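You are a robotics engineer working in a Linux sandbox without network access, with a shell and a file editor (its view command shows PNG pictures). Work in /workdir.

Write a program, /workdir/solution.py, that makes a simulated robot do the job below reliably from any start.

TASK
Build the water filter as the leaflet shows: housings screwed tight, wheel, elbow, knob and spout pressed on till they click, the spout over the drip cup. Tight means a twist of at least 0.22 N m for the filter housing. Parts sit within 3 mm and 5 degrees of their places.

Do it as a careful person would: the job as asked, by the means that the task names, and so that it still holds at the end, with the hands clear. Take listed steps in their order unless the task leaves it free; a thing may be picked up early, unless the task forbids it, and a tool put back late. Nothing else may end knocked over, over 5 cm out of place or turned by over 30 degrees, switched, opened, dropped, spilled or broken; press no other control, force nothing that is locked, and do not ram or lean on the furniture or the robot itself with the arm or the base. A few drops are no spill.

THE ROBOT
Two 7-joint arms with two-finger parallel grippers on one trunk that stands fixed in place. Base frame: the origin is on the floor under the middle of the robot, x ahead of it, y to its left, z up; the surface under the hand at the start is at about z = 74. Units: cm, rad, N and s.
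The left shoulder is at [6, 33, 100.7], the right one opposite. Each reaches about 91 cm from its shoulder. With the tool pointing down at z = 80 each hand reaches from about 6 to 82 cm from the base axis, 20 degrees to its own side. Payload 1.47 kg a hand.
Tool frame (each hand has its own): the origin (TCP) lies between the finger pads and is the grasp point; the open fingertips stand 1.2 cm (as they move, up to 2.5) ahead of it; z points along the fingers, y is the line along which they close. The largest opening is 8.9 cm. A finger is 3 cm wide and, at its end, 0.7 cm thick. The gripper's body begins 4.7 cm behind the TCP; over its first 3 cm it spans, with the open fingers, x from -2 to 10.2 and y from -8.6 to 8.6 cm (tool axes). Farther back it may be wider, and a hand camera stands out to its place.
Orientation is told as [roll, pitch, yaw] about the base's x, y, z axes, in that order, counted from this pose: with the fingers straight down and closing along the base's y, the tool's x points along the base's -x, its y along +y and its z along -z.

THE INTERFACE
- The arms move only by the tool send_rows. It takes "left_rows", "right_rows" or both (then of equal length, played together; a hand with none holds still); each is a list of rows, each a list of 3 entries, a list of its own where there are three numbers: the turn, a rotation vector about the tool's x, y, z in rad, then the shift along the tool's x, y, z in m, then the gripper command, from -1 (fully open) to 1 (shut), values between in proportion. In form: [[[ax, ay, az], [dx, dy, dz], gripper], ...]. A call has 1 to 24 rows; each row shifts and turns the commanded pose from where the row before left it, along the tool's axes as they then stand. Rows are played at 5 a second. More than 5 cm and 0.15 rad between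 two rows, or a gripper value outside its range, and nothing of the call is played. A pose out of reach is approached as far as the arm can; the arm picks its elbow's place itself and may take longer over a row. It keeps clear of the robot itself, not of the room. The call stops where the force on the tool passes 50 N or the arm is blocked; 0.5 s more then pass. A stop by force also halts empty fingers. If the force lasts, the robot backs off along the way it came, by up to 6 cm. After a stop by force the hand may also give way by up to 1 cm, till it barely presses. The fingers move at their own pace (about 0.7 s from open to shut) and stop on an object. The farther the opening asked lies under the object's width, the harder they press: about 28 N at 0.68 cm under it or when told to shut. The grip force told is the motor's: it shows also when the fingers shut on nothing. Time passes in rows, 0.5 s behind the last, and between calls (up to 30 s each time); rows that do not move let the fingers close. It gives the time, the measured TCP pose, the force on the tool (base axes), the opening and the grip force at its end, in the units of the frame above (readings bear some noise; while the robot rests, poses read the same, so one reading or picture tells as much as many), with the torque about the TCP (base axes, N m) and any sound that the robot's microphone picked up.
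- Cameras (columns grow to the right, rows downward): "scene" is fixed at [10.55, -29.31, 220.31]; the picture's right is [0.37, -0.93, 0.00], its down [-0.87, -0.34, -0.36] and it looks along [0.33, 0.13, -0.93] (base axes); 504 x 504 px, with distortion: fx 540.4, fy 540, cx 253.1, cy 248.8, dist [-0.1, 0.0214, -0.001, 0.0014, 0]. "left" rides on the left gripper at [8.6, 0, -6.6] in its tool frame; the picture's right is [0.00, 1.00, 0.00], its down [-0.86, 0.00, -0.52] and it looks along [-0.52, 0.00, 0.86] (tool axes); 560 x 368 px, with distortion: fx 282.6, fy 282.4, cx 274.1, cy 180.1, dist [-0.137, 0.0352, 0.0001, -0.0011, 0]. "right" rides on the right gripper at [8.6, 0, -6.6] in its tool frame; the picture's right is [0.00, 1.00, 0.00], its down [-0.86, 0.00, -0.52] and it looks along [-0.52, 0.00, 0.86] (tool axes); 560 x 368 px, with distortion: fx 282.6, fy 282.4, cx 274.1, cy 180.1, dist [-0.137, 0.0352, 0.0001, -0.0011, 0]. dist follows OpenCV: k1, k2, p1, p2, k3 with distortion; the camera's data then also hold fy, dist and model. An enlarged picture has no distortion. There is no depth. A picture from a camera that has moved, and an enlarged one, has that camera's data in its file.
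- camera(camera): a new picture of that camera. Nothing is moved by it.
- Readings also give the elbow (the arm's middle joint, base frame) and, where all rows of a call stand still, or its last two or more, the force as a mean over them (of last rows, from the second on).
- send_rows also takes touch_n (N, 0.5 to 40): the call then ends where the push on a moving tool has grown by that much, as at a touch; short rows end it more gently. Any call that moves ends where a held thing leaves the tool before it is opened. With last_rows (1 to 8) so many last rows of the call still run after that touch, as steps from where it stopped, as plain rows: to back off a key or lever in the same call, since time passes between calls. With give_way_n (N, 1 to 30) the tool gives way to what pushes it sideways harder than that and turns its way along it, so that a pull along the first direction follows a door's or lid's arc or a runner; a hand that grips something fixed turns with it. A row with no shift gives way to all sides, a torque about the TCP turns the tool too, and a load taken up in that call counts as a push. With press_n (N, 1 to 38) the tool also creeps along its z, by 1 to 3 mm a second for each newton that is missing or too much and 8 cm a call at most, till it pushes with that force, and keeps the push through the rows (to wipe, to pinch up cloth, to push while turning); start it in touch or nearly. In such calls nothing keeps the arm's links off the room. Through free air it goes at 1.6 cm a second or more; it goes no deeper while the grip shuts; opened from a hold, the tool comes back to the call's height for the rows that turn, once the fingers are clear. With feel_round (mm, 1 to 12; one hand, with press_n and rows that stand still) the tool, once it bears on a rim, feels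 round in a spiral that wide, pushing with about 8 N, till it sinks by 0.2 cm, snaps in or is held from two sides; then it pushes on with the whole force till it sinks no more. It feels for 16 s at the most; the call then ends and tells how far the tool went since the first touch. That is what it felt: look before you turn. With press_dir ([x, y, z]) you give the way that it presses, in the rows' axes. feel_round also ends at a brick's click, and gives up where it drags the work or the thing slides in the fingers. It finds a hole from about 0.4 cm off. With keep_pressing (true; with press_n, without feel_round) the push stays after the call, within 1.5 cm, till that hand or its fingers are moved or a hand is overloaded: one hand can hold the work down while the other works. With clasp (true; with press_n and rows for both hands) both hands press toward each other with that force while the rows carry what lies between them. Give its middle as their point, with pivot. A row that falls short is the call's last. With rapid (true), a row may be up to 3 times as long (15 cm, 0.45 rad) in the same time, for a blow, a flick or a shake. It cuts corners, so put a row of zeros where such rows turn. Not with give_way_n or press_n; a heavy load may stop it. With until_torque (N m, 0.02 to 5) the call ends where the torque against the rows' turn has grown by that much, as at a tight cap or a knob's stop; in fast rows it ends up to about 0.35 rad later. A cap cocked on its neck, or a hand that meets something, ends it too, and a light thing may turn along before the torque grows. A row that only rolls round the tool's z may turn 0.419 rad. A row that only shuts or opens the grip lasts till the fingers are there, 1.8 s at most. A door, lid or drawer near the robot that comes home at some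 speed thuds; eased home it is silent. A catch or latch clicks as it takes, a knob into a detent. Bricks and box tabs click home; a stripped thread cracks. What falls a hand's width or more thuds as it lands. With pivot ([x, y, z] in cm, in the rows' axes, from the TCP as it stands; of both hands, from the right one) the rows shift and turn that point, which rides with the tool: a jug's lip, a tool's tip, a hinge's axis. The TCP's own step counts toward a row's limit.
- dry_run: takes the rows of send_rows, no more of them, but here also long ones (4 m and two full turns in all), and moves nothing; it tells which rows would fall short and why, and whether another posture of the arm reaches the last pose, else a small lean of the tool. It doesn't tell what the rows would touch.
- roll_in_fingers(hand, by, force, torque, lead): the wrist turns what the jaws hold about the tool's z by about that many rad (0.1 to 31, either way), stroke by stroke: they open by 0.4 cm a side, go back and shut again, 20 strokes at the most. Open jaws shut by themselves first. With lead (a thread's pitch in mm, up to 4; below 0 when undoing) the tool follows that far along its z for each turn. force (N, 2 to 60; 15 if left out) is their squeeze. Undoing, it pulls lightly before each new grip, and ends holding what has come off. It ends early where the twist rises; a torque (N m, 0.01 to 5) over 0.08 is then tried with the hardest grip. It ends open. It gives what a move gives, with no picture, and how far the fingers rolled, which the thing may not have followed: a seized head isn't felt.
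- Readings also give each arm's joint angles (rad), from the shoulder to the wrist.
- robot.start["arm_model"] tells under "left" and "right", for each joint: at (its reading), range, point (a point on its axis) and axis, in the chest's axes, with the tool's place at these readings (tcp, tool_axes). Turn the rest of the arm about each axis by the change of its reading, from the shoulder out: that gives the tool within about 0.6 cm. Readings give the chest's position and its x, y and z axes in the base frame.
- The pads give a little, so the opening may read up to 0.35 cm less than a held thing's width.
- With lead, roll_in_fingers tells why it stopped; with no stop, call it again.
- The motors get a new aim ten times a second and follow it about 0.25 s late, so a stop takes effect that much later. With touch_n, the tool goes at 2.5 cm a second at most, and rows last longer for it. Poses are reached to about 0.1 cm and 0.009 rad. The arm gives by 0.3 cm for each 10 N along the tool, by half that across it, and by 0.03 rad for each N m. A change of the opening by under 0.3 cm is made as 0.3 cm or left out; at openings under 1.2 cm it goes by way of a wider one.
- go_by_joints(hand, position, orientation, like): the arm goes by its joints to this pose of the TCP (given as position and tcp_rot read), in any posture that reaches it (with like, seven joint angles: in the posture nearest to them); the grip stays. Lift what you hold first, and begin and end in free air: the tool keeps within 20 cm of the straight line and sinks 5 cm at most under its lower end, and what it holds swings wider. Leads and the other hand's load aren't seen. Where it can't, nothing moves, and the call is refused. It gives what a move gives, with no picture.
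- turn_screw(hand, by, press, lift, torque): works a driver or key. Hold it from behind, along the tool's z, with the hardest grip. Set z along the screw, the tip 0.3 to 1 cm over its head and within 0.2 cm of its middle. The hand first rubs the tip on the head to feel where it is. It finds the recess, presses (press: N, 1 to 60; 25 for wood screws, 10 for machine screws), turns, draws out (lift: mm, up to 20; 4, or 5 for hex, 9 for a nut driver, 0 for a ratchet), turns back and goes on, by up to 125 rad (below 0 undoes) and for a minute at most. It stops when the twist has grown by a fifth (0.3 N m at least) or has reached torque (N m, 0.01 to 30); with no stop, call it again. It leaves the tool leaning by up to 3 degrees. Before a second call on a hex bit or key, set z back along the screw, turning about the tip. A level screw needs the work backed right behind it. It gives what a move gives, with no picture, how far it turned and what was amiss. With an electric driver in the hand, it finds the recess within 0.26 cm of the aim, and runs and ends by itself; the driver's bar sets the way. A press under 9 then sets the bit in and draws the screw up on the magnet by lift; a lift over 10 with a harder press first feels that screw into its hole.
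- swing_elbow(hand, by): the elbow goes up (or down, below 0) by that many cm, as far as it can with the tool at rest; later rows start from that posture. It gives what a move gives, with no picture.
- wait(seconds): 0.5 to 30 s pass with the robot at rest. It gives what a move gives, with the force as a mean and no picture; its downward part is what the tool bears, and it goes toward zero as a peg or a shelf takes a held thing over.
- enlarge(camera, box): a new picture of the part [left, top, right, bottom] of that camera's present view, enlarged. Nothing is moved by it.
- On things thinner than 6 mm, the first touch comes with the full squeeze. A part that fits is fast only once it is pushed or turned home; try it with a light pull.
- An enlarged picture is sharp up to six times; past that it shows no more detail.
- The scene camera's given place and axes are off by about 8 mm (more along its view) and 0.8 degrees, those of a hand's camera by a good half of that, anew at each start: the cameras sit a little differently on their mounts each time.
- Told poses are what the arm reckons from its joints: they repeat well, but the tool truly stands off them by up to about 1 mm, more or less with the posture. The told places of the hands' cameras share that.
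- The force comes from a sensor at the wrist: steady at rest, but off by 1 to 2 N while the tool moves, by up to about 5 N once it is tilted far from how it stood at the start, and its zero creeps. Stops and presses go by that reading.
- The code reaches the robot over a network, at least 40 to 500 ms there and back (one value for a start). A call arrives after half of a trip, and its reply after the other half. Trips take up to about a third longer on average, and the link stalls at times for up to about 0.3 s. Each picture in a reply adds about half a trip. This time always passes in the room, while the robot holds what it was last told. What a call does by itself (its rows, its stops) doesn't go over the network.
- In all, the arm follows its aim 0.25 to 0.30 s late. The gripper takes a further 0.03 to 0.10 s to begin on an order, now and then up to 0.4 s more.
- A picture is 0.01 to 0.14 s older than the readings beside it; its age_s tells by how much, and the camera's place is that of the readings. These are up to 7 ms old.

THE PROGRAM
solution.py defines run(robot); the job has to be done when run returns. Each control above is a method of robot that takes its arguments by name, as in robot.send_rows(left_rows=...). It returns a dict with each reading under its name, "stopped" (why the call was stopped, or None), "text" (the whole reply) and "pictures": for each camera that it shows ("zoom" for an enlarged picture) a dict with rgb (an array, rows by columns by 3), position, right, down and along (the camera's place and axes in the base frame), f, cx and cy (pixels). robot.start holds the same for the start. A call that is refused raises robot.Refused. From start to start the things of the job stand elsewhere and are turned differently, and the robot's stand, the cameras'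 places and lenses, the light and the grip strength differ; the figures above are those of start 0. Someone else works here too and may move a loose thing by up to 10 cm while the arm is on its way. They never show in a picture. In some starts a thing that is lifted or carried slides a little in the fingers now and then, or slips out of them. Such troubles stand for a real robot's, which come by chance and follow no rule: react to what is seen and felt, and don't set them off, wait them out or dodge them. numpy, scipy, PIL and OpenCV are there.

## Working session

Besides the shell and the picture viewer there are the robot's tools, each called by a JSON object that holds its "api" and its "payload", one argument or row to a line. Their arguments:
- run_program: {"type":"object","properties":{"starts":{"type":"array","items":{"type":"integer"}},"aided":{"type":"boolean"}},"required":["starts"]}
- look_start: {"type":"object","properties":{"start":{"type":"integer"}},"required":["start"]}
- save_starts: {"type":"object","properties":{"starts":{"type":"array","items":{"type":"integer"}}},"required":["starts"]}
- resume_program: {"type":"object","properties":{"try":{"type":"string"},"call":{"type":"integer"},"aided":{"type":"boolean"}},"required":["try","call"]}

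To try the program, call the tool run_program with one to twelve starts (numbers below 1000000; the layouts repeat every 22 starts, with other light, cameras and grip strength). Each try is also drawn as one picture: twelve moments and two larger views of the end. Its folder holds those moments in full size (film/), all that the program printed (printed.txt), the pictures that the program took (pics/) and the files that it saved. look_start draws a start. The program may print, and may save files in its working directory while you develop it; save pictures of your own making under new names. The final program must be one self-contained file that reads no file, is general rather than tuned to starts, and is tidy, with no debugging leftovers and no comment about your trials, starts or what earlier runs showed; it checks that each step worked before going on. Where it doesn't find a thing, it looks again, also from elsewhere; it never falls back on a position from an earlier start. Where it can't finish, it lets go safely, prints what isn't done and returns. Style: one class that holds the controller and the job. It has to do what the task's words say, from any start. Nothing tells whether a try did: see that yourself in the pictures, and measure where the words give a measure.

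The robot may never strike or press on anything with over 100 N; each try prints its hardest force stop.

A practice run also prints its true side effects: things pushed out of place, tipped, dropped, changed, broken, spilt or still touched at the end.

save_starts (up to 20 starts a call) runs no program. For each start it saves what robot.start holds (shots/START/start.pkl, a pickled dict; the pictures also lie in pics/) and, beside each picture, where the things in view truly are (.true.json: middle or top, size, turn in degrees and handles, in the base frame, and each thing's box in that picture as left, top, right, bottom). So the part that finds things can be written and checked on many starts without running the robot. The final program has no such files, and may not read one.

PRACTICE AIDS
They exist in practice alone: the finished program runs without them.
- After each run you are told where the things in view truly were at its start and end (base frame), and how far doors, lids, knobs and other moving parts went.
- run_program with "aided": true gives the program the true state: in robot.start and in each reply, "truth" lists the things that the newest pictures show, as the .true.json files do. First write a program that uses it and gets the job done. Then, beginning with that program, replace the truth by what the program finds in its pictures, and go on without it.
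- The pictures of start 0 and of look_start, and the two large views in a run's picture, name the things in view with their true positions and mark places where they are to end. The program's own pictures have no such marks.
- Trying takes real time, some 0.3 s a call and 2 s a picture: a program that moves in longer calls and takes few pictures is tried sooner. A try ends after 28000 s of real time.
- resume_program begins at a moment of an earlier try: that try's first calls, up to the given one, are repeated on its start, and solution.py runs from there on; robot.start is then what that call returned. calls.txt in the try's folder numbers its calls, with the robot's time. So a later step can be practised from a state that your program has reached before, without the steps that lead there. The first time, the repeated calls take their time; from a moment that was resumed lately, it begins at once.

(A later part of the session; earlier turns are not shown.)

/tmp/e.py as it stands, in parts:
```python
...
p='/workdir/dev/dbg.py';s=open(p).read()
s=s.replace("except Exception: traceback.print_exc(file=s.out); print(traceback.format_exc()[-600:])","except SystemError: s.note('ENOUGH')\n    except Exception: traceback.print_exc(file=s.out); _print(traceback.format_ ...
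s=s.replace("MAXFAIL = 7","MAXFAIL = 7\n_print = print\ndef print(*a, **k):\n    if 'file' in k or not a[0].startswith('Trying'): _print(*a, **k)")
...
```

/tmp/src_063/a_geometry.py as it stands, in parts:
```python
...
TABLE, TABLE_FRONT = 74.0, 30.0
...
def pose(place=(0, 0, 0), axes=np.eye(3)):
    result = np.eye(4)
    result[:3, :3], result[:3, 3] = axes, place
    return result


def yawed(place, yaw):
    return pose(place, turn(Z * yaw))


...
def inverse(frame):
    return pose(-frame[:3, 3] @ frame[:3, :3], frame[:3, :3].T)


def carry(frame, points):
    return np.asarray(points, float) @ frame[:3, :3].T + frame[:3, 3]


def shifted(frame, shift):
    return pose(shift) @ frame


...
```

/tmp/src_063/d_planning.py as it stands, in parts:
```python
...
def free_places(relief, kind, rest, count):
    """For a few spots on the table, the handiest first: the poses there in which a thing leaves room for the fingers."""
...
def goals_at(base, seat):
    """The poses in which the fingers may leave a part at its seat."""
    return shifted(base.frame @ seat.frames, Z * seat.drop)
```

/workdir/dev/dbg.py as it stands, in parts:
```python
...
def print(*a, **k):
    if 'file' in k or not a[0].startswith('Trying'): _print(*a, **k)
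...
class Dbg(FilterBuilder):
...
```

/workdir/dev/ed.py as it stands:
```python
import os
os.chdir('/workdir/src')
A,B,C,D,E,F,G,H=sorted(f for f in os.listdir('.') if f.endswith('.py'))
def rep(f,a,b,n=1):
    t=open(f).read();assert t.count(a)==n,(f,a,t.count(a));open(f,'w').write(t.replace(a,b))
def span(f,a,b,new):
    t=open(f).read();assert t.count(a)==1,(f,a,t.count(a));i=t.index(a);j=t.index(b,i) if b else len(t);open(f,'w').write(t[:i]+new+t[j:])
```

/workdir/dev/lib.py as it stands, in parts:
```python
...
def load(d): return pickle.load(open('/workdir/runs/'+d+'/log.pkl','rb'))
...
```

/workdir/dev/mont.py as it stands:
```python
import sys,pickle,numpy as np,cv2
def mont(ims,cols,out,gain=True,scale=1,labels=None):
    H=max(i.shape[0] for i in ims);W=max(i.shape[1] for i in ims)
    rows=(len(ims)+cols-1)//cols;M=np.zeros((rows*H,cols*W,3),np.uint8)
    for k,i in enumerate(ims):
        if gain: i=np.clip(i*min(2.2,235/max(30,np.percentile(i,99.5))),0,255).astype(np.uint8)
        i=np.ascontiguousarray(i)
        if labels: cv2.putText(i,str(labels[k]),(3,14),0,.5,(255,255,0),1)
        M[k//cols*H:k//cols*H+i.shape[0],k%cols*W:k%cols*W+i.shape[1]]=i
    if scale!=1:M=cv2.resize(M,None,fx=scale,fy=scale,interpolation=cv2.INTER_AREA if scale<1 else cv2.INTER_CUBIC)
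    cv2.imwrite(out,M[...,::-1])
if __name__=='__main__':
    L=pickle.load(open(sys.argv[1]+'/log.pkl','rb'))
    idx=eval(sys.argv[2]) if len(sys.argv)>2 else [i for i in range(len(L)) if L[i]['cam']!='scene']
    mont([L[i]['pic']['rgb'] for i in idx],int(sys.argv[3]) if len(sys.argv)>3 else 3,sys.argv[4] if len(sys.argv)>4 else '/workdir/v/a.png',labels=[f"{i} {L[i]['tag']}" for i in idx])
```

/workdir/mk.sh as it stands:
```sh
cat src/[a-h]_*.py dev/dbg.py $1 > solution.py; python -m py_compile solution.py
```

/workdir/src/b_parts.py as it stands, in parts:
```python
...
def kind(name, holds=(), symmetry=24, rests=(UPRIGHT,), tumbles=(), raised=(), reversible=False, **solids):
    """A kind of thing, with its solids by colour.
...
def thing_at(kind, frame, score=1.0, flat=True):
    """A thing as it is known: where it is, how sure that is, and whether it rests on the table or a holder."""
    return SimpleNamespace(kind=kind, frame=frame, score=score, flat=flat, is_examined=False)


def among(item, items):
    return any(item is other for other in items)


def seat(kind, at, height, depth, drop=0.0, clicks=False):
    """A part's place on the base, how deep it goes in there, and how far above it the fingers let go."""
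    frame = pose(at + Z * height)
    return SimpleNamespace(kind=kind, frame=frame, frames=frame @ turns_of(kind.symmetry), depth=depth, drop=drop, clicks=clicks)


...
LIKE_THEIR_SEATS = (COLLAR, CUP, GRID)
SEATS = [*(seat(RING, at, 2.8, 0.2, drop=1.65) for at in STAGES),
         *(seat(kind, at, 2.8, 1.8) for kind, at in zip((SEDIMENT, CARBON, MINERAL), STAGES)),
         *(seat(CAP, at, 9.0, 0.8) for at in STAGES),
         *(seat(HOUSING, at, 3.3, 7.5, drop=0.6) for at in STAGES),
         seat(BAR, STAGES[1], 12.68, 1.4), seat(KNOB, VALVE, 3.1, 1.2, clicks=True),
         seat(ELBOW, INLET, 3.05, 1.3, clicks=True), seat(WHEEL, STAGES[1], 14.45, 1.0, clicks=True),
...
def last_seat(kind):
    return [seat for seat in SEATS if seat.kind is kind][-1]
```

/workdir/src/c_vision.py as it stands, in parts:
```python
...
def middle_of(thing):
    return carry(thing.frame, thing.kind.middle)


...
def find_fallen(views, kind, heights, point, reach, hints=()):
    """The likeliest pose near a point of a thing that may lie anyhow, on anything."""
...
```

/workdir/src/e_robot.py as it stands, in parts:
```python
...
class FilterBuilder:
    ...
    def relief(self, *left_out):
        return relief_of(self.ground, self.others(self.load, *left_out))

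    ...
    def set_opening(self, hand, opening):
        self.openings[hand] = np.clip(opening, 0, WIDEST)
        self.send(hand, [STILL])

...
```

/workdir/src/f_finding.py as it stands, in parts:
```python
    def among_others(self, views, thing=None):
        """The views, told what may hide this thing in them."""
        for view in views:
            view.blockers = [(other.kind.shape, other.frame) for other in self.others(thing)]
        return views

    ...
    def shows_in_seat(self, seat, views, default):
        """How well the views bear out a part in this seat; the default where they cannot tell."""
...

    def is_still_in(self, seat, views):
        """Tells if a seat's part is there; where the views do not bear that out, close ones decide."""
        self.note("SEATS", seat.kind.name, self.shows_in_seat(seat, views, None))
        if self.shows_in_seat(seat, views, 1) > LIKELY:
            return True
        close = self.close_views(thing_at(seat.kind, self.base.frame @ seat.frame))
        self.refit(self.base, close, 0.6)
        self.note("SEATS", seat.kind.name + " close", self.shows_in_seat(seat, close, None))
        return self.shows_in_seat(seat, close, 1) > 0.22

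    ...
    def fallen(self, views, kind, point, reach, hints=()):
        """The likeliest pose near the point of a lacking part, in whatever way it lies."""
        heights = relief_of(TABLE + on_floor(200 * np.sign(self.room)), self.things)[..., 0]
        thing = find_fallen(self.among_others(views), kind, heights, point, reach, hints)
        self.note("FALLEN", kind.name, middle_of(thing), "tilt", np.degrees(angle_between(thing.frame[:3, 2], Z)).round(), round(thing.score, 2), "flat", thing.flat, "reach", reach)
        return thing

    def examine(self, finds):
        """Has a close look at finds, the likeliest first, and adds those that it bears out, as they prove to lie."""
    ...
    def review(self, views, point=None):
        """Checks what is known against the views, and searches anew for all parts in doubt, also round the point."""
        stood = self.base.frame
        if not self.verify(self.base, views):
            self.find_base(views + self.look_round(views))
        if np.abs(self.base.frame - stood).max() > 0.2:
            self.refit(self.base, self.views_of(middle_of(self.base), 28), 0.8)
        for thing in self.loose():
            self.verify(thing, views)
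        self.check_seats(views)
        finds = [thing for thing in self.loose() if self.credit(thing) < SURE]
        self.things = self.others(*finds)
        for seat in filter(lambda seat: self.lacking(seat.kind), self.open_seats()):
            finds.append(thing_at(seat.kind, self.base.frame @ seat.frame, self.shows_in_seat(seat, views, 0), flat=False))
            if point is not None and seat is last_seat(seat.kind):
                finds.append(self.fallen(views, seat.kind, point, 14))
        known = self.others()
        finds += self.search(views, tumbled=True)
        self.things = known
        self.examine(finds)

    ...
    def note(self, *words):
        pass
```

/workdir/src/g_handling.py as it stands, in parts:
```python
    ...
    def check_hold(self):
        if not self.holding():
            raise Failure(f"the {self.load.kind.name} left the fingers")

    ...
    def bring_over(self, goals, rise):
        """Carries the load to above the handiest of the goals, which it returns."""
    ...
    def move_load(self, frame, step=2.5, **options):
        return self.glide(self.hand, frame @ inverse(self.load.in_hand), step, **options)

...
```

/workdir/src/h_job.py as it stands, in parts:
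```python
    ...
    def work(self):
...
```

```bash
cd /workdir/dev; sed -n '90,91p;130,131p' ../runs/065_start121/out.txt; cat > e83.py <<'E'
from ed import *
rep(F,"""        thing = find_fallen(self.among_others(views), kind, heights, point, reach, hints)
""","""        thing = find_fallen(self.among_others(views), kind, heights, point, reach, hints)
        if among(kind, LIKE_THEIR_SEATS):
            seated = self.as_seated(last_seat(kind), views)
            thing = seated if np.linalg.norm(middle_of(thing) - middle_of(seated)) < 1.3 else thing
""")
rep(F,"""            finds.append(thing_at(seat.kind, self.base.frame @ seat.frame, self.shows_in_seat(seat, views, 0), flat=False))
""","""            finds.append(self.as_seated(seat, views))
""")
rep(F,"""    def is_still_in(self""","""    def as_seated(self, seat, views):
        \"\"\"A part in this seat, as sure as the views make it.\"\"\"
        return thing_at(seat.kind, self.base.frame @ seat.frame, self.shows_in_seat(seat, views, 0), flat=False)

    def is_still_in(self""")
E
python e83.py; cat > x5.py <<'E'
MAXFAIL = 14
done = []
_ins = Dbg.insert
def insert(s, seat):
    n = done.count(seat.kind.name)
    if among(seat.kind, LIKE_THEIR_SEATS) and n < 2:
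        done.append(seat.kind.name)
        if n == 0:
            goal = s.bring_over(free_places(s.relief(), seat.kind, np.eye(4), 1)[0], 3)
            s.set_opening(s.hand, s.load.grasp.width + 1.5); s.bring_over(goals_at(s.base, seat), seat.depth + 2.5)
        else:
            goal = s.bring_over(goals_at(s.base, seat), seat.depth + 2.5)
            s.move_load(shifted(goal, Z * (seat.depth - .5)), touch_n=5); s.set_opening(s.hand, s.load.grasp.width + 1.5)
        s.note('FORCED DROP', n); s.check_hold()
    return _ins(s, seat)
Dbg.insert = insert
def main(s): s.work()
E
cd ..; ls ck; sh mk.sh dev/x5.py
```

```text
    FALLEN spout collar [55.45  4.58 78.21] tilt 176.0 0.74 flat False reach 3
    TRUE ([55.6, 4.6, 82.5], 0) ([55.5, 4.6, 79.1], 1) ([55.5, 4.6, 77.8], 0)
    FALLEN spout collar [55.39  4.46 78.12] tilt 174.0 0.71 flat False reach 3
    TRUE ([55.6, 4.6, 82.5], 0) ([55.5, 4.6, 79.1], 1) ([55.5, 4.6, 77.8], 0)
31_36_102_59_-11_98_1183.gz
56_5_87_31_-35_102_1464.gz
65_-1_97_31_-36_102_1197.gz
```

{"api": "resume_program", "payload": {
  "try": "runs/063_start121",
  "call": 446,
  "aided": true
}}

```text
start 121: the program ran to its end; ended at 2118 s after 371 calls; force stops 0; side effects: none; picture: runs/066_start121/film.png
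truly, at the start (base frame, cm): water filter base middle [62.6, -8.4, 76.4], turned 97.0 degrees; sealing ring middle [43.1, 30.2, 75.4], turned 107.0 degrees; sediment cartridge middle [75.1, 17.9, 77.5], turned -129.0 degrees; cartridge cap middle [35.5, -16.4, 75.1], turned -32.0 degrees; sealing ring middle [45.2, 23.0, 75.4], turned 107.0 degrees; carbon cartridge middle [40.0, -7.5, 77.5], turned 85.0 degrees; cartridge cap middle [64.3, -34.3, 75.1], turned -21.0 degrees; sealing ring middle [47.4, 15.9, 75.4], turned 107.0 degrees; mineral cartridge middle [61.8, 36.2, 77.5], turned 175.0 degrees; cartridge cap middle [58.0, -46.0, 75.1], turned -35.0 degrees; top bar middle [75.4, -8.5, 75.4], turned -90.0 degrees; spout collar middle [83.7, -44.3, 75.0], turned 168.0 degrees; drip cup middle [55.4, -36.5, 75.1], turned -167.0 degrees; drip grid middle [46.9, -42.1, 75.3], turned -126.0 degrees; filter housing middle [88.3, 29.2, 76.7], turned 145.0 degrees; filter housing middle [65.1, 22.7, 76.7], turned 79.0 degrees
truly, at the end (base frame, cm): water filter base middle [62.6, -8.3, 76.4], turned 97.0 degrees; sealing ring middle [58.7, -11.2, 77.0], turned 114.0 degrees; sediment cartridge middle [59.7, -19.4, 80.3], turned -123.0 degrees; cartridge cap middle [58.8, -11.3, 84.1], turned -42.0 degrees; sealing ring middle [57.8, -3.1, 77.0], turned 114.0 degrees; carbon cartridge middle [58.8, -11.3, 80.3], turned 92.0 degrees; cartridge cap middle [59.8, -19.5, 84.1], turned 1.0 degrees; sealing ring middle [59.7, -19.5, 77.0], turned 62.0 degrees; mineral cartridge middle [57.8, -3.0, 80.3], turned 89.0 degrees; cartridge cap middle [57.8, -3.0, 84.1], turned 16.0 degrees; top bar middle [58.8, -11.2, 88.1], turned -83.0 degrees; spout collar middle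 [55.5, 4.6, 77.8], turned -156.0 degrees; drip cup middle [65.9, 5.7, 75.9], turned -48.0 degrees; drip grid middle [66.0, 5.8, 76.5], turned -29.0 degrees; filter housing middle [57.8, -3.0, 82.7], turned 70.0 degrees; filter housing middle [59.7, -19.5, 82.7], turned 71.0 degrees
The water filter is built.
```

```bash
cd /workdir; grep -n -E "FAIL|FORCED|TAKE|FALLEN|PLACED|SEATED|ROUTE|STAGE|PLUCK|stopped.*(force|block)" runs/066_start121/out.txt | grep -v TOUCH | cut -c1-150 | head -70
```

```text
2:    TAKE spout collar right cost 3.6 lean 15 w 3.54 [ 83.68 -44.44  74.  ]
21:    FORCED DROP 0
22:    FAILURE the spout collar left the fingers
39:    FALLEN spout collar [65.7   7.   75.85] tilt 39.0 0.36 flat False reach 14
48:    FALLEN spout collar [42.62 -4.89 74.96] tilt 0.0 0.83 flat True reach 3
50:    TAKE spout collar right cost 2.4 lean 0 w 3.54 [42.62 -4.89 74.  ]
65:    FORCED DROP 1
66:    FAILURE the spout collar left the fingers
79:    FALLEN spout collar [55.16  5.   79.18] tilt 148.0 0.67 flat False reach 14
88:    FALLEN spout collar [54.99  5.19 79.5 ] tilt 31.0 0.74 flat False reach 3
90:    TAKE spout collar left cost 2.3 lean 16 w 3.54 [55.28  4.79 78.68]
129:    PLACED spout collar [13.5   2.    2.54] tilt 0.4 yaw 45.0 0.8
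131:    SEATED spout collar
134:    TAKE drip cup right cost 0.3 lean 0 w 5.82 [ 55.37 -36.68  74.  ]
156:    FORCED DROP 0
157:    FAILURE the drip cup left the fingers
170:    FALLEN drip cup [65.9   5.73 75.26] tilt 0.0 0.29 flat False reach 14
179:    FALLEN drip cup [44.16 -0.15 74.49] tilt 0.0 0.86 flat True reach 3
181:    TAKE drip cup left cost 0.3 lean 0 w 5.82 [44.16 -0.15 74.  ]
200:    FORCED DROP 1
201:    FAILURE the drip cup left the fingers
215:    FALLEN drip cup [65.77  5.79 75.26] tilt 0.0 0.79 flat False reach 14
224:    FALLEN drip cup [65.77  5.79 75.26] tilt 0.0 0.81 flat False reach 3
226:    TAKE drip cup left cost 0.5 lean 0 w 5.82 [65.77  5.79 74.77]
260:    PLACED drip cup [13.59 -8.42  0.79] tilt 0.3 yaw -90.0 0.86
262:    SEATED drip cup
265:    TAKE drip grid right cost 0.6 lean 0 w 5.1 [ 46.73 -41.7   74.  ]
285:    FORCED DROP 0
286:    FAILURE the drip grid left the fingers
299:    FALLEN drip grid [56.46  5.32 78.01] tilt 175.0 0.23 flat False reach 14
308:    FALLEN drip grid [65.86  5.74 77.07] tilt 0.0 0.81 flat False reach 3
310:    TAKE drip grid left cost 0.5 lean 0 w 5.1 [65.86  5.74 75.15]
323:    FAILURE the fingers did not close on the drip grid
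336:    FALLEN drip grid [66.44  7.36 75.54] tilt 173.0 0.84 flat False reach 14
345:    FALLEN drip grid [66.31  7.26 75.66] tilt 173.0 0.85 flat False reach 3
347:    FAILURE no hand can get at the drip grid
355:    FALLEN drip grid [66.28  7.28 75.65] tilt 174.0 0.84 flat False reach 3
368:    FALLEN drip grid [66.59  7.42 75.55] tilt 169.0 0.83 flat False reach 14
377:    FALLEN drip grid [40.75 -2.08 75.92] tilt 0.0 0.81 flat True reach 3
379:    TAKE drip grid left cost 2.5 lean 0 w 5.1 [40.75 -2.08 74.  ]
394:    FORCED DROP 1
395:    FAILURE the drip grid left the fingers
409:    FALLEN drip grid [66.    6.26 78.71] tilt 12.0 0.8 flat False reach 14
418:    FALLEN drip grid [66.02  6.26 78.72] tilt 16.0 0.89 flat False reach 3
430:    FALLEN drip grid [ 87.05 -30.78  76.39] tilt 94.0 0.31 flat False reach 3
476:    FALLEN drip grid [65.96  6.28 78.63] tilt 17.0 0.9 flat False reach 3
497:    FALLEN drip grid [ 62.35 -15.54  87.32] tilt 179.0 0.31 flat False reach 14
506:    FALLEN drip grid [66.05  6.29 78.75] tilt 16.0 0.83 flat False reach 3
514:    FALLEN drip grid [48.64 15.49 75.82] tilt 136.0 0.14 flat False reach 3
522:    FALLEN drip grid [66.07  6.29 78.76] tilt 17.0 0.81 flat False reach 3
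530:    FALLEN drip grid [ 63.15 -15.2   77.64] tilt 173.0 0.09 flat False reach 3
538:    FALLEN drip grid [47.93 15.33 75.24] tilt 169.0 0.11 flat False reach 3
559:    FALLEN drip grid [65.98  6.32 78.72] tilt 17.0 0.81 flat False reach 14
568:    FALLEN drip grid [65.98  6.25 78.61] tilt 17.0 0.88 flat False reach 3
577:    FALLEN drip grid [74.46 39.49 83.36] tilt 150.0 0.26 flat False reach 3
579:    TAKE drip grid left cost 3.3 lean 17 w 5.1 [65.82  5.7  76.77]
612:    PLACED drip grid [13.57 -8.46  1.16] tilt 0.9 yaw 90.0 0.94
614:    SEATED drip grid
618:    TAKE spout right cost 2.4 lean 0 w 1.2 [ 71.25 -46.87  74.6 ]
638:    TAKE spout right cost 1.2 lean 15 w 1.2 [ 71.7  -46.44  74.6 ]
677:    PLACED spout [13.54  2.04  2.78] tilt 0.5 yaw -1.6 0.73
678:    SEATED spout
```

```bash
cd /workdir/dev; ls ../runs/063_start118; cat > chk.py <<'E'
from lib import *
for d in sorted(glob.glob('/workdir/runs/%s_*'%sys.argv[1])):
    P=pickle.load(open(d+'/log.pkl','rb'))['pics'];T=[t for e in P[-3:] for t in e['truth'] or []]
    if not T:continue
    b=[t for t in T if 'filter base' in t['name']][-1];B=yawed((*b['centre'][:2],TABLE),np.radians(b['yaw']))@pose((0,3.55,0));bad=[]
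    for st in SEATS:
        k=st.kind;s=k.shape.skin;mid=carry(st.frame,(s.min(0)+s.max(0))/2)
        c=[(np.linalg.norm(carry(inverse(B),t['centre'])-mid),t) for t in T if t['name'].endswith(k.name)]
        e,t=min(c,key=lambda p:p[0],default=(99,None))
        yaw=t and k.symmetry==1 and abs((t['yaw']-b['yaw']+180)%360-180)
        if e>.33 or t['tilt']%180>3 or yaw>3:bad.append('%s %.1f %s'%(k.name,e,t and (carry(inverse(B),t['centre'])-mid).round(1)),)
        if t and (t['tilt']>3 or yaw>3):bad.append('%s tilt %s yaw %s'%(k.name,t['tilt'],yaw))
    print(d[-12:],bad)
E
python chk.py 063; python chk.py 066
```

```text
calls.txt
film
film.png
log.pkl
out.txt
pics
printed.txt
solution.py
063_start116 ['filter housing 8.2 [ 8.2 -0.   0. ]', 'knob 99.0 None', 'elbow 99.0 None', 'wheel 99.0 None', 'spout 99.0 None']
063_start117 ['filter housing 8.4 [8.4 0.  0. ]', 'knob 99.0 None', 'elbow 99.0 None', 'wheel 99.0 None', 'spout 99.0 None']
063_start118 ['knob 99.0 None', 'elbow 99.0 None', 'wheel 99.0 None', 'drip cup 37.6 [ 26.6 -26.6  -0.7]', 'spout 99.0 None']
063_start119 ['filter housing 8.2 [-8.2 -0.   0. ]', 'knob 99.0 None', 'elbow 99.0 None', 'wheel 99.0 None', 'spout 99.0 None']
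063_start120 ['filter housing 8.3 [-8.3 -0.   0. ]', 'knob 99.0 None', 'elbow 99.0 None', 'wheel 99.0 None', 'spout 99.0 None']
063_start121 ['filter housing 8.3 [ 8.3 -0.   0. ]', 'knob 99.0 None', 'elbow 99.0 None', 'wheel 99.0 None', 'spout 99.0 None']
063_start122 ['filter housing 8.2 [-8.2  0.   0. ]', 'knob 99.0 None', 'elbow 99.0 None', 'wheel 99.0 None', 'spout 99.0 None']
063_start123 ['filter housing 8.3 [-8.3 -0.   0. ]', 'knob 99.0 None', 'elbow 99.0 None', 'wheel 99.0 None', 'spout 99.0 None']
063_start124 ['filter housing 8.3 [8.3 0.1 0. ]', 'knob 99.0 None', 'elbow 99.0 None', 'wheel 99.0 None', 'spout 99.0 None']
063_start125 ['knob 99.0 None', 'elbow 99.0 None', 'wheel 99.0 None', 'spout 99.0 None']
066_start121 ['cartridge cap 8.3 [ 8.3 -0.   0. ]', 'knob 99.0 None', 'elbow 99.0 None', 'wheel 99.0 None', 'spout collar tilt 180 yaw False', 'spout 99.0 None']
```

```bash
cd /workdir; wc -l src/*; ls dev; ls runs | tail -20; sed -n 60,140p runs/066_start121/out.txt 2>/dev/null | cut -c1-260
```

```text
   245 src/a_geometry.py
   216 src/b_parts.py
   603 src/c_vision.py
   355 src/d_planning.py
   168 src/e_robot.py
   297 src/f_finding.py
   209 src/g_handling.py
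   335 src/h_job.py
  2428 total
a.txt
b.sh
ba.pkl
ba.py
ba2.pkl
base0.py
c.sh
cal.pkl
cal16r.pkl
cal16r2.pkl
cam.py
chk.py
ckl.py
clk.py
colours.pkl
cr.py
d1.py
d2.py
dbg.py
det.pkl
deta.pkl
detb.pkl
dry.py
dry.sh
e1.py
e2.py
e3.py
e4.py
e5.py
e60.py
e61.py
e62.py
e63.py
e70.py
e71.py
e72.py
e73.py
e74.py
e75.py
e76.py
e77.py
e78.py
e79.py
e80.py
e81.py
e82.py
e83.py
ed.py
fin.pkl
fin.py
fin2.py
ground.pkl
heights.py
kin.py
lib.py
loads.py
m1.py
m2.py
m2b.py
m3.py
m4.py
meas.py
mkworld.py
mont.py
names.py
o.sh
off.py
ov.py
pv.py
rb.py
rb2.py
rb3.py
rec.py
rs.sh
s1.py
s2.py
slips.py
sum.sh
t1.py
t10.py
t11.py
t12.py
t13.py
t14.py
t15.py
t16.py
t17.py
t18.py
t19.py
t2.py
t20.py
t21.py
t22.py
t23.py
t24.py
t25.py
t26.py
t27.py
t28.py
t29.py
t3.py
t30.py
t31.py
t32.py
t33.py
t34.py
t35.py
t4.py
t5.py
t6.py
t7.py
t8.py
t9.py
why.py
x0.py
x1.py
x2.py
x3.py
x4.py
x5.py
xl.py
062_start107
062_start110
062_start111
062_start112
062_start113
062_start114
062_start115
063_start116
063_start117
063_start118
063_start119
063_start120
063_start121
063_start122
063_start123
063_start124
063_start125
064_start121
065_start121
066_start121
    route right 105
482 go_b r  p [40.21  2.14 88.78] F [1.  1.2 0.7] M [-0.17  0.14  0.  ] g 3.6 27.6 
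483 go_b r  p [55.49  4.54 84.14] F [1.  0.9 0.4] M [-0.14  0.14 -0.01] g 3.6 28.0 
484 send r {'touch_n': 5} p [55.41  4.46 81.46] F [1.2 1.  0.7] M [-0.15  0.15  0.  ] g 3.6 27.6 stopped in row 2 (right hand): TOUCH
485 send r  p [55.4   4.48 81.45] F [1.1 0.9 0.5] M [-0.13  0.15  0.01] g 5.04 0.0 
    FORCED DROP 1
    FAILURE the spout collar left the fingers
486 send r  p [55.4   4.49 81.46] F [1.2 1.  0.5] M [-0.16  0.18  0.01] g 5.84 0.0 
487 send r {'touch_n': 15} p [55.34  4.49 88.45] F [1.1 0.8 0.1] M [-0.13  0.16  0.  ] g 5.84 0.1 
    route right 40
488 go_b r  p [55.44 -0.55 98.31] F [1.3 0.9 0.6] M [-0.17  0.15  0.09] g 5.84 0.1 
489 pic 7 right
    route right 46
490 go_b r  p [45.55  4.49 96.55] F [1.2 1.3 0.4] M [-0.19  0.18 -0.03] g 5.84 0.1 
491 pic 8 right
    route right 88
492 go_b r  p [62.34 -2.54 96.51] F [1.2 0.9 0.3] M [-0.15  0.15  0.06] g 5.84 0.0 
493 pic 9 right
    refit base [ 0.02 -0.01  0.  ] 0.69
    FALLEN spout collar [55.16  5.   79.18] tilt 148.0 0.67 flat False reach 14
    TRUE ([40.1, 2.5, 87.1], 180) ([55.4, 4.9, 82.5], 180) ([55.2, 5.1, 79.2], 148)
    found spout collar (80.6 -8.7 76.1) up -0.4 s 0.30
    route right 64
494 go_b r  p [51.57  8.57 90.29] F [1.2 1.1 0.5] M [-0.12  0.18 -0.1 ] g 5.84 0.0 
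495 pic 10 right
    route right 52
496 go_b r  p [52.86  7.26 90.84] F [1.1 1.  0.5] M [-0.13  0.17 -0.05] g 5.84 0.0 
497 pic 11 right
    FALLEN spout collar [54.99  5.19 79.5 ] tilt 31.0 0.74 flat False reach 3
    TRUE ([40.1, 2.5, 87.1], 180) ([55.4, 4.9, 82.5], 180) ([55.2, 5.1, 79.2], 148)
    TAKE spout collar left cost 2.3 lean 16 w 3.54 [55.28  4.79 78.68]
498 send l  p [ 30.99  35.53 101.64] F [-0.1  0.3  0. ] M [-0.08 -0.04  0.01] g 5.96 0.2 
    route right 121
499 go_b r  p [ 48.27 -20.87 102.66] F [1.2 1.1 0.6] M [-0.16  0.17 -0.02] g 5.84 0.0 
500 go_b r  p [ 31.03 -35.56 101.68] F [1.3 0.9 0.4] M [-0.14  0.2   0.01] g 5.84 0.1 
    route left 90
501 go_b l  p [54.25  5.5  88.47] F [0.2 0.3 0.1] M [-0.1   0.01  0.01] g 5.96 0.1 
502 pic 12 left
    refit spout collar [ 0.08 -0.28  0.  ] 0.62
503 send l {'touch_n': 12} p [54.54  5.32 84.95] F [0.4 1.  0. ] M [-0.18  0.03 -0.02] g 5.96 0.2 
504 send l {'touch_n': 6} p [54.61  5.42 81.51] F [0.4 0.8 0.2] M [-0.14  0.04 -0.02] g 5.96 0.0 
505 send l  p [54.64  5.42 81.57] F [0.4 0.8 0.2] M [-0.17  0.03 -0.02] g 3.56 27.7 
506 send l {'touch_n': 15} p [54.66  5.35 88.55] F [ 0.4  0.8 -0.1] M [-0.15  0.03 -0.02] g 3.56 27.6 
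    route left 82
507 go_b l  p [55.15  4.9  87.57] F [ 0.1  0.8 -0.2] M [-0.16 -0.01 -0.01] g 3.56 27.7 
508 go_b l  p [55.1   4.86 84.57] F [-0.1  0.5 -0.1] M [-0.11 -0.03  0.02] g 3.56 28.1 
509 pic 13 left
    load [-0.1   0.   -0.01] [-0. -0. -0.] 0.62
    load [-0.03 -0.   -0.08] [-0.   -0.01 -0.  ] 0.6
    load [-0.41  0.01  0.59] [-0.01  0.05 -0.  ] 0.52
    refit base [-0.08  0.03  0.  ] 0.81
    off [ 0.04 -0.01 -4.68]
510 send l {'touch_n': 8} p [55.14  4.86 82.26] F [ 0.2  0.7 -0.1] M [-0.14  0.01 -0.01] g 3.52 27.6 
511 pic 14 left
    load [ 0.11 -0.01 -0.02] [ 0.  0. -0.] 0.69
    load [ 0.15  0.01 -0.07] [-0.02  0.01 -0.01] 0.66
    load [-0.27  0.01  0.67] [-0.02  0.06 -0.  ] 0.57
    refit base [-0.02  0.01  0.  ] 0.87
    off [-0.08  0.04 -2.42]
512 send l {'touch_n': 8} p [55.13  4.85 82.21] F [0.6 0.3 1.4] M [-0.08 -0.01  0.  ] g 3.52 27.8 
513 send l {'touch_n': 5} p [55.11  4.84 81.96] F [ 0.   0.6 -0.3] M [-0.12 -0.04  0.01] g 3.52 26.6 stopped in row 5 (left hand): TOUCH
    height [ 0.03 -0.05  2.11]
514 send l {'press_n': 8, 'feel_round': 3} p [54.8   5.01 80.14] F [0.2 0.1 0.9] M [-0.11  0.02  0.  ] g 3.48 26.9 the left tool went since the first touch: [-0.2, 0.13, -0.7] stopped in row 3 (left hand): it sank and bears again, or is held from two sides
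    height 0.32200055285004225
515 send l  p [54.8   5.01 80.13] F [ 0.1  0.9 -0.1] M [-0.17 -0.01 -0.01] g 5.12 0.0 
516 send l {'touch_n': 6} p [54.75  4.95 87.12] F [ 0.1  0.7 -0.1] M [-0.12  0.   -0.01] g 5.12 0.0 
517 pic 15 left
    refit base [ 0.02 -0.01  0.  ] 0.82
    refit spout collar [ 0.01 -0.09 -0.26] 0.8
    PLACED spout collar [13.5   2.    2.54] tilt 0.4 yaw 45.0 0.8
    TRUE [13.67  1.92  3.8 ] z [2.8 4.7] tilt 180 yaw 107.0
    SEATED spout collar
518 send r  p [ 31.05 -35.52 101.69] F [1.2 0.9 0.4] M [-0.14  0.17  0.01] g 5.84 0.2 
    CHECKPOINT spout collar call 518 t 1364.1 /workdir/ck/55_5_87_31_-36_102_1364.gz
    TAKE drip cup right cost 0.3 lean 0 w 5.82 [ 55.37 -36.68  74.  ]
519 send r  p [ 31.05 -35.52 101.69] F [1.2 0.8 0.4] M [-0.13  0.16  0.01] g 8.16 0.1 
    route left 91
520 go_b l  p [ 30.99  35.57 101.64] F [0.  0.7 0.2] M [-0.13 -0.02  0.02] g 5.12 0.1 
    route right 95
521 go_b r  p [ 55.42 -36.66  84.12] F [1.1 1.  0.3] M [-0.16  0.17  0.01] g 8.16 0.1 
522 pic 16 right
```

```bash
cd /workdir; cat src/f_finding.py
```

```text
    def among_others(self, views, thing=None):
        """The views, told what may hide this thing in them."""
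        for view in views:
            view.blockers = [(other.kind.shape, other.frame) for other in self.others(thing)]
        return views

    def views_of(self, point, distance, count=2, hands=HANDS):
        views = []
        for _ in range(count):
            views.append(self.look_at(point, distance, hands, views))
        return views

    def close_views(self, thing):
        return self.views_of(middle_of(thing), 19 + np.ptp(thing.kind.shape.skin, axis=0).max() / 2)

    def look_round(self, earlier=()):
        """Views that cover the table, unlike the earlier ones."""
        views = []
        for hand, spots in (("right", ((46, -30), (82, -32), (80, -30), (56, -4))),
                            ("left", ((56, 4), (80, 30), (82, 32), (46, 28)))):
            for spot in spots:
                near = [view for view in views[-1:] if spot[0] > 70] + list(earlier[len(views):len(views) + 1])
                views.append(self.look_at(np.array([*spot, TABLE]), 42, [hand], near))
        for _ in range(3):
            unseen = (np.abs(MAP - [64, -6]) < [34, 52]).all(-1)
            for view in views:
                pixels, steepness = from_above(view, 0)
                unseen &= (sample(view.clear, pixels) == 0) | (steepness < 0.55)
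            unseen = cv2.GaussianBlur(np.float32(unseen), (0, 0), 4 / MAP_CELL)
            if unseen.max() > 0.2:
                spot = MAP[np.unravel_index(unseen.argmax(), MAP_SIZE)].clip((40, -44), (88, 40))
                views.append(self.look_at(np.array([*spot, TABLE]), 40, earlier=views))
        return views

    def loose(self, kind=None):
        """The known parts that are not built in; all, or those of a kind."""
        return [thing for thing in self.things if thing.kind is (kind or thing.kind) and thing.kind.grasps]

    def open_seats(self):
        return [seat for seat in SEATS if not among(seat, self.filled)]

    def has_clicked(self, seat):
        return seat.clicks and among(seat, self.fast)

    def set_filled(self, seats):
        self.filled, self.base.kind = seats, built(seats)

    def lacking(self, kind):
        return sum(seat.kind is kind for seat in self.open_seats()) - len(self.loose(kind))

    def offset(self, thing, seat):
        """How far a part's middle is beside the axis of a seat."""
        return np.linalg.norm((middle_of(thing) - carry(self.base.frame, seat.frame[:3, 3]))[:2])

    def credit(self, thing):
        """How sure a part is: less so where one was sought in vain, and where an empty seat may pass for it."""
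        doubts = sum(kind is thing.kind and np.linalg.norm((spot - middle_of(thing))[:2]) < 2 for kind, spot in self.misses)
        if among(thing.kind, LIKE_THEIR_SEATS) and not among(thing.kind, self.brought):
            doubts += 3 * (self.offset(thing, last_seat(thing.kind)) < 2)
        return min(thing.score, FAIR + (thing.score - FAIR) * 0.45 ** doubts)

    def miss(self, thing, text):
        """The failure to take a part, which from now on speaks against its being there."""
        self.misses.append((thing.kind, middle_of(thing)))
        return Failure(text, thing)

    def in_doubt(self):
        return any(self.lacking(seat.kind) for seat in SEATS) or any(self.credit(thing) < SURE for thing in self.loose())

    def accept(self, found):
        """Adds the best of these finds, as far as parts are lacking."""
        for thing in sorted(found, key=self.credit, reverse=True):
            if self.lacking(thing.kind) and not overlaps(thing, self.loose()):
                self.things.append(thing)

    def search(self, views, within=True, tumbled=False):
        """Adds those of the lacking parts that the views show for sure, and returns the likely finds."""
        likely = []
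        for group in SEARCH_ORDER:
            wanted = [kind for kind in group if self.lacking(kind)]
            maps_at = colour_maps(views, self.things, self.room) if wanted else None
            for kind in wanted:
                taken = footprints([thing for thing in self.things if thing.kind is not STAND], 0.4)
                allowed = (self.room == 0) & (tumbled | (MAP[..., 0] > 28)) & within & (~taken | (kind is SPOUT))
                found = find(self.among_others(views), maps_at, kind, self.lacking(kind), allowed, tumbled)
                self.note("found", kind.name, *['(%.1f %.1f %.1f) up %.1f s %.2f' % (*t.frame[:3, 3], t.frame[2, 2], t.score) for t in found[:4]])
                likely += found[:self.lacking(kind) + 2]
                self.accept(thing for thing in found if thing.score > SURE)
        return likely

    def confirm(self):
        """Has a closer look at the parts that were not seen for sure, and at those that may stand higher than they seem to."""
        doubtful = [thing for thing in self.loose() if thing.score < SURE
                    or thing.kind.raised and thing.frame[2, 2] > 0.9 and thing.frame[2, 3] < TABLE + 0.3]
        looks = [(self.views_of(middle_of(thing), 26), footprints([thing], 4)) for thing in doubtful]
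        self.things = self.others(*doubtful)
        self.accept([thing for views, within in looks for thing in self.search(views, within)])

    def find_base(self, views):
        """Finds the base in the views; where they do not show it, more are added from elsewhere."""
        kind = built(self.filled)
        self.things = self.others(self.base)
        for _ in range(3):
            found = find(self.among_others(views), colour_maps(views, [], self.room), kind, 1, self.room == 0)
            if found:
                self.base = found[0]
                self.things.append(self.base)
                return
            views += self.look_round(views)
        raise Failure("the base is not to be seen")

    def calibrate(self, views, distance):
        """Adds two views of the base for each hand, and fits the base and the cameras' places on the hands to all."""
        middle = carry(self.base.frame, STAGES[1] + 4 * Z)
        for hand in sorted(HANDS, key=lambda hand: hand != self.hand):
            views += self.views_of(middle, distance, 2, [hand])
        for reach in (0.8, 0.3, 0.15):
            self.base.frame = fit_edges(self.among_others(views, self.base), BASE.shape, self.base.frame,
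                                        freedoms_of([X, Y], [Z * 0.03]), reach, 0.4, list(self.lenses.values()))[0]
        self.note("lenses", *[lens.error * [1, 1, 1, 20, 20, 20] for lens in self.lenses.values()])

    def survey(self):
        """Finds the room, the kit and the true places of the cameras on the hands."""
        views = self.look_round()
        self.room = room_of(bare_table(views)[0])
        self.find_base(views)
        self.ground = TABLE + on_floor(np.maximum(self.room, 14))
        self.calibrate(views, 27)
        self.room = room_of(bare_table(views)[0])
        kits = next_kit(self.among_others(views), self.room)
        self.things, self.room = self.things + kits, np.maximum(self.room, far_corner(kits))
        self.accept(self.search(views))
        self.ground = ground_of(views, self.things, self.room)
        self.calibrate(views, 17)
        self.confirm()
        if self.in_doubt():
            views += self.look_round(views)
            self.review(views)
        for spout in self.loose(SPOUT):
            guess = shifted(spout.frame, Z * (TABLE - spout.frame[2, 3]))
            self.things.append(thing_at(STAND, settled(self.among_others(views), STAND, [guess], 0.5)[0]))
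        self.ground = ground_of(views, self.things, self.room)

    def refit(self, thing, views, reach=0.4, loosely=False):
        """Fits a thing's place to new views, loosely its height and tilt too; tells if they allow that it is there."""
        shape, size = thing.kind.shape, thing.kind.shape.half.max()
        views = [view for view in self.among_others(views, thing) if len(faces_shown(view, thing.kind, thing.frame)) > 8 + size
                 and len(visible_edges(view, shape, thing.frame, 0.3)[0]) > 8 + 2 * size]
        if not views:
            return True
        turns = [] if is_round(thing.kind, thing.frame) else [Z * reach / size / 3]
        freedoms = freedoms_of([reach * X, reach * Y], turns)
        if loosely:
            freedoms = freedoms_of([0.1 * X, 0.1 * Y, reach * Z], [0.03 * X, 0.03 * Y, *turns])
        if thing.kind is SPOUT and is_upright(thing.frame) and loosely:
            freedoms.append(0.08 * swivel_of(shape, thing.frame))
        swings = (0, -0.13, 0.13, -0.3, 0.3) if among(thing.kind, (ELBOW, SPOUT)) and thing.frame[2, 2] > 0.9 else (0,)
        frames = [fit_edges(views, shape, thing.frame @ yawed((0, 0, 0), swing), freedoms, reach, min(size ** 0.5 / 10, 0.25))[0]
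                  for swing in swings]
        scores = [agreement(views, thing.kind, frame) - 0.05 * (swing != 0) for frame, swing in zip(frames, swings)]
        frame, score = frames[np.argmax(scores)], max(scores)
        if len(swings) > 1: self.note("swings", np.array(scores), np.degrees([heading((inverse(thing.frame) @ f)[:, 0]) for f in frames]))
        self.note("refit", thing.kind.name, (frame - thing.frame)[:3, 3], round(score, 2))
        is_there = score > max(LIKELY, thing.score * (0.4 if thing is self.base else 0.5))
        thing.frame, thing.score = (frame, max(score, thing.score)) if is_there else (thing.frame, 0.0)
        return is_there

    def expect(self, thing, view, **options):
        if not self.refit(thing, [view], **options):
            raise Failure(f"the {thing.kind.name} is not where it should be", thing)

    def check_placed(self, thing, frame):
        """Looks how a part sits that the hand has just left at this pose on the base."""
        view, on_base = self.picture(self.hand), inverse(self.base.frame) @ frame
        thing.frame, thing.flat, thing.score = frame, False, SURE
        self.expect(self.base, view, reach=0.2)
        thing.frame = self.base.frame @ on_base
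        if thing.kind is RING:
            views = self.among_others([view, self.look_at(frame[:3, 3], 22, [self.hand], [view])], thing)
            hanging = np.vstack([thing.frame @ turns_of(6) @ pose(at, turn(tilt * X))
                                 for at, tilt in ((0.6 * Z, 0.25), (Z - 0.45 * Y, 0.4))])
            thing.frame, thing.score = best_fit(views, RING, [thing.frame, *hanging])
            if thing.score < FAIR:
                raise Failure("the sealing ring is not where it should be", thing)
        else:
            self.expect(thing, view, loosely=True)
        self.note("PLACED", thing.kind.name, (inverse(self.base.frame) @ thing.frame)[:3, 3], "tilt", np.degrees(angle_between(thing.frame[:3, 2], Z)).round(1),
                  "yaw", np.degrees(heading((inverse(self.base.frame) @ thing.frame)[:, 0])).round(1), round(thing.score, 2))

    def shows_in_seat(self, seat, views, default):
        """How well the views bear out a part in this seat; the default where they cannot tell."""
        frame = self.base.frame @ seat.frame
        for view in views:
            view.blockers = [(BASE.shape, self.base.frame), *((thing.kind.shape, thing.frame) for thing in self.loose()),
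                             *((other.kind.shape, self.base.frame @ other.frame) for other in self.filled if other is not seat)]
        showing = [view for view in views if unblocked(view, carry(frame, seat.kind.shape.skin[:60])).mean() > 0.4]
        if not showing:
            return default
        return agreement(showing, seat.kind, fit_edges(showing, seat.kind.shape, frame, freedoms_of(0.1 * np.eye(3)), 0.2)[0])

    def as_seated(self, seat, views):
        """A part in this seat, as sure as the views make it."""
        return thing_at(seat.kind, self.base.frame @ seat.frame, self.shows_in_seat(seat, views, 0), flat=False)

    def is_still_in(self, seat, views):
        """Tells if a seat's part is there; where the views do not bear that out, close ones decide."""
        self.note("SEATS", seat.kind.name, self.shows_in_seat(seat, views, None))
        if self.shows_in_seat(seat, views, 1) > LIKELY:
            return True
        close = self.close_views(thing_at(seat.kind, self.base.frame @ seat.frame))
        self.refit(self.base, close, 0.6)
        self.note("SEATS", seat.kind.name + " close", self.shows_in_seat(seat, close, None))
        return self.shows_in_seat(seat, close, 1) > 0.22

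    def check_seats(self, views):
        """Counts a seat as open again where its part has gone."""
        kept = []
        for seat in self.filled[::-1]:
            is_covered = any(np.linalg.norm((other.frame - seat.frame)[:2, 3]) < 1 for other in kept)
            if is_covered or self.is_still_in(seat, views):
                kept.insert(0, seat)
        self.set_filled(kept)

    def fallen(self, views, kind, point, reach, hints=()):
        """The likeliest pose near the point of a lacking part, in whatever way it lies."""
        heights = relief_of(TABLE + on_floor(200 * np.sign(self.room)), self.things)[..., 0]
        thing = find_fallen(self.among_others(views), kind, heights, point, reach, hints)
        if among(kind, LIKE_THEIR_SEATS):
            seated = self.as_seated(last_seat(kind), views)
            thing = seated if np.linalg.norm(middle_of(thing) - middle_of(seated)) < 1.3 else thing
        self.note("FALLEN", kind.name, middle_of(thing), "tilt", np.degrees(angle_between(thing.frame[:3, 2], Z)).round(), round(thing.score, 2), "flat", thing.flat, "reach", reach)
        return thing

    def examine(self, finds):
        """Has a close look at finds, the likeliest first, and adds those that it bears out, as they prove to lie."""
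        examined = []
        for thing in sorted(finds, key=self.credit, reverse=True):
            same_kind = [other for other in examined if other.kind is thing.kind]
            if thing.score > LIKELY and self.lacking(thing.kind) and not overlaps(thing, self.loose() + same_kind):
                self.things.append(thing)
                views = self.close_views(thing)
                self.things = self.others(thing)
                examined.append(self.fallen(views, thing.kind, middle_of(thing), 3, [thing.frame]))
                examined[-1].is_examined = True
                self.accept(other for other in examined[-1:] if self.credit(other) > SURE + 0.05)
        self.accept(thing for thing in examined if thing.score > FAIR)

    def examine_anew(self, thing):
        self.things, thing.score = self.others(thing), SURE
        self.examine([thing])

    def verify(self, thing, views):
        """Tells if a thing lies as it was known to; where the views do not bear that out, close ones are added."""
        points = carry(thing.frame, thing.kind.shape.skin[:30])
        showing = [view for view in self.among_others(views, thing) if unblocked(view, points).mean() > 0.6]
        if thing.score and self.refit(thing, showing and best_views(showing, thing.frame, thing.kind), loosely=not thing.flat):
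            return True
        views += self.close_views(thing)
        return self.refit(thing, views[-2:], loosely=not thing.flat)

    def review(self, views, point=None):
        """Checks what is known against the views, and searches anew for all parts in doubt, also round the point."""
        stood = self.base.frame
        if not self.verify(self.base, views):
            self.find_base(views + self.look_round(views))
        if np.abs(self.base.frame - stood).max() > 0.2:
            self.refit(self.base, self.views_of(middle_of(self.base), 28), 0.8)
        for thing in self.loose():
            self.verify(thing, views)
        self.check_seats(views)
        finds = [thing for thing in self.loose() if self.credit(thing) < SURE]
        self.things = self.others(*finds)
        for seat in filter(lambda seat: self.lacking(seat.kind), self.open_seats()):
            finds.append(self.as_seated(seat, views))
            if point is not None and seat is last_seat(seat.kind):
                finds.append(self.fallen(views, seat.kind, point, 14))
        known = self.others()
        finds += self.search(views, tumbled=True)
        self.things = known
        self.examine(finds)

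    def look_again(self, point, suspect):
        """Brings what is known up to date: round the point, then on the whole table and along the base."""
        if among(suspect, self.loose()):
            self.examine_anew(suspect)
        views = self.views_of(point * (1, 1, 0) + Z * (TABLE + 3), 31, 3)
        self.review(views, point)
        if self.in_doubt():
            self.review(self.look_round(views))
        for along in (-10, 10):
            if self.in_doubt():
                point = carry(self.base.frame, (along, 0, 3))
                self.review(self.views_of(point, 31, 4), point)

    def note(self, *words):
        pass
```

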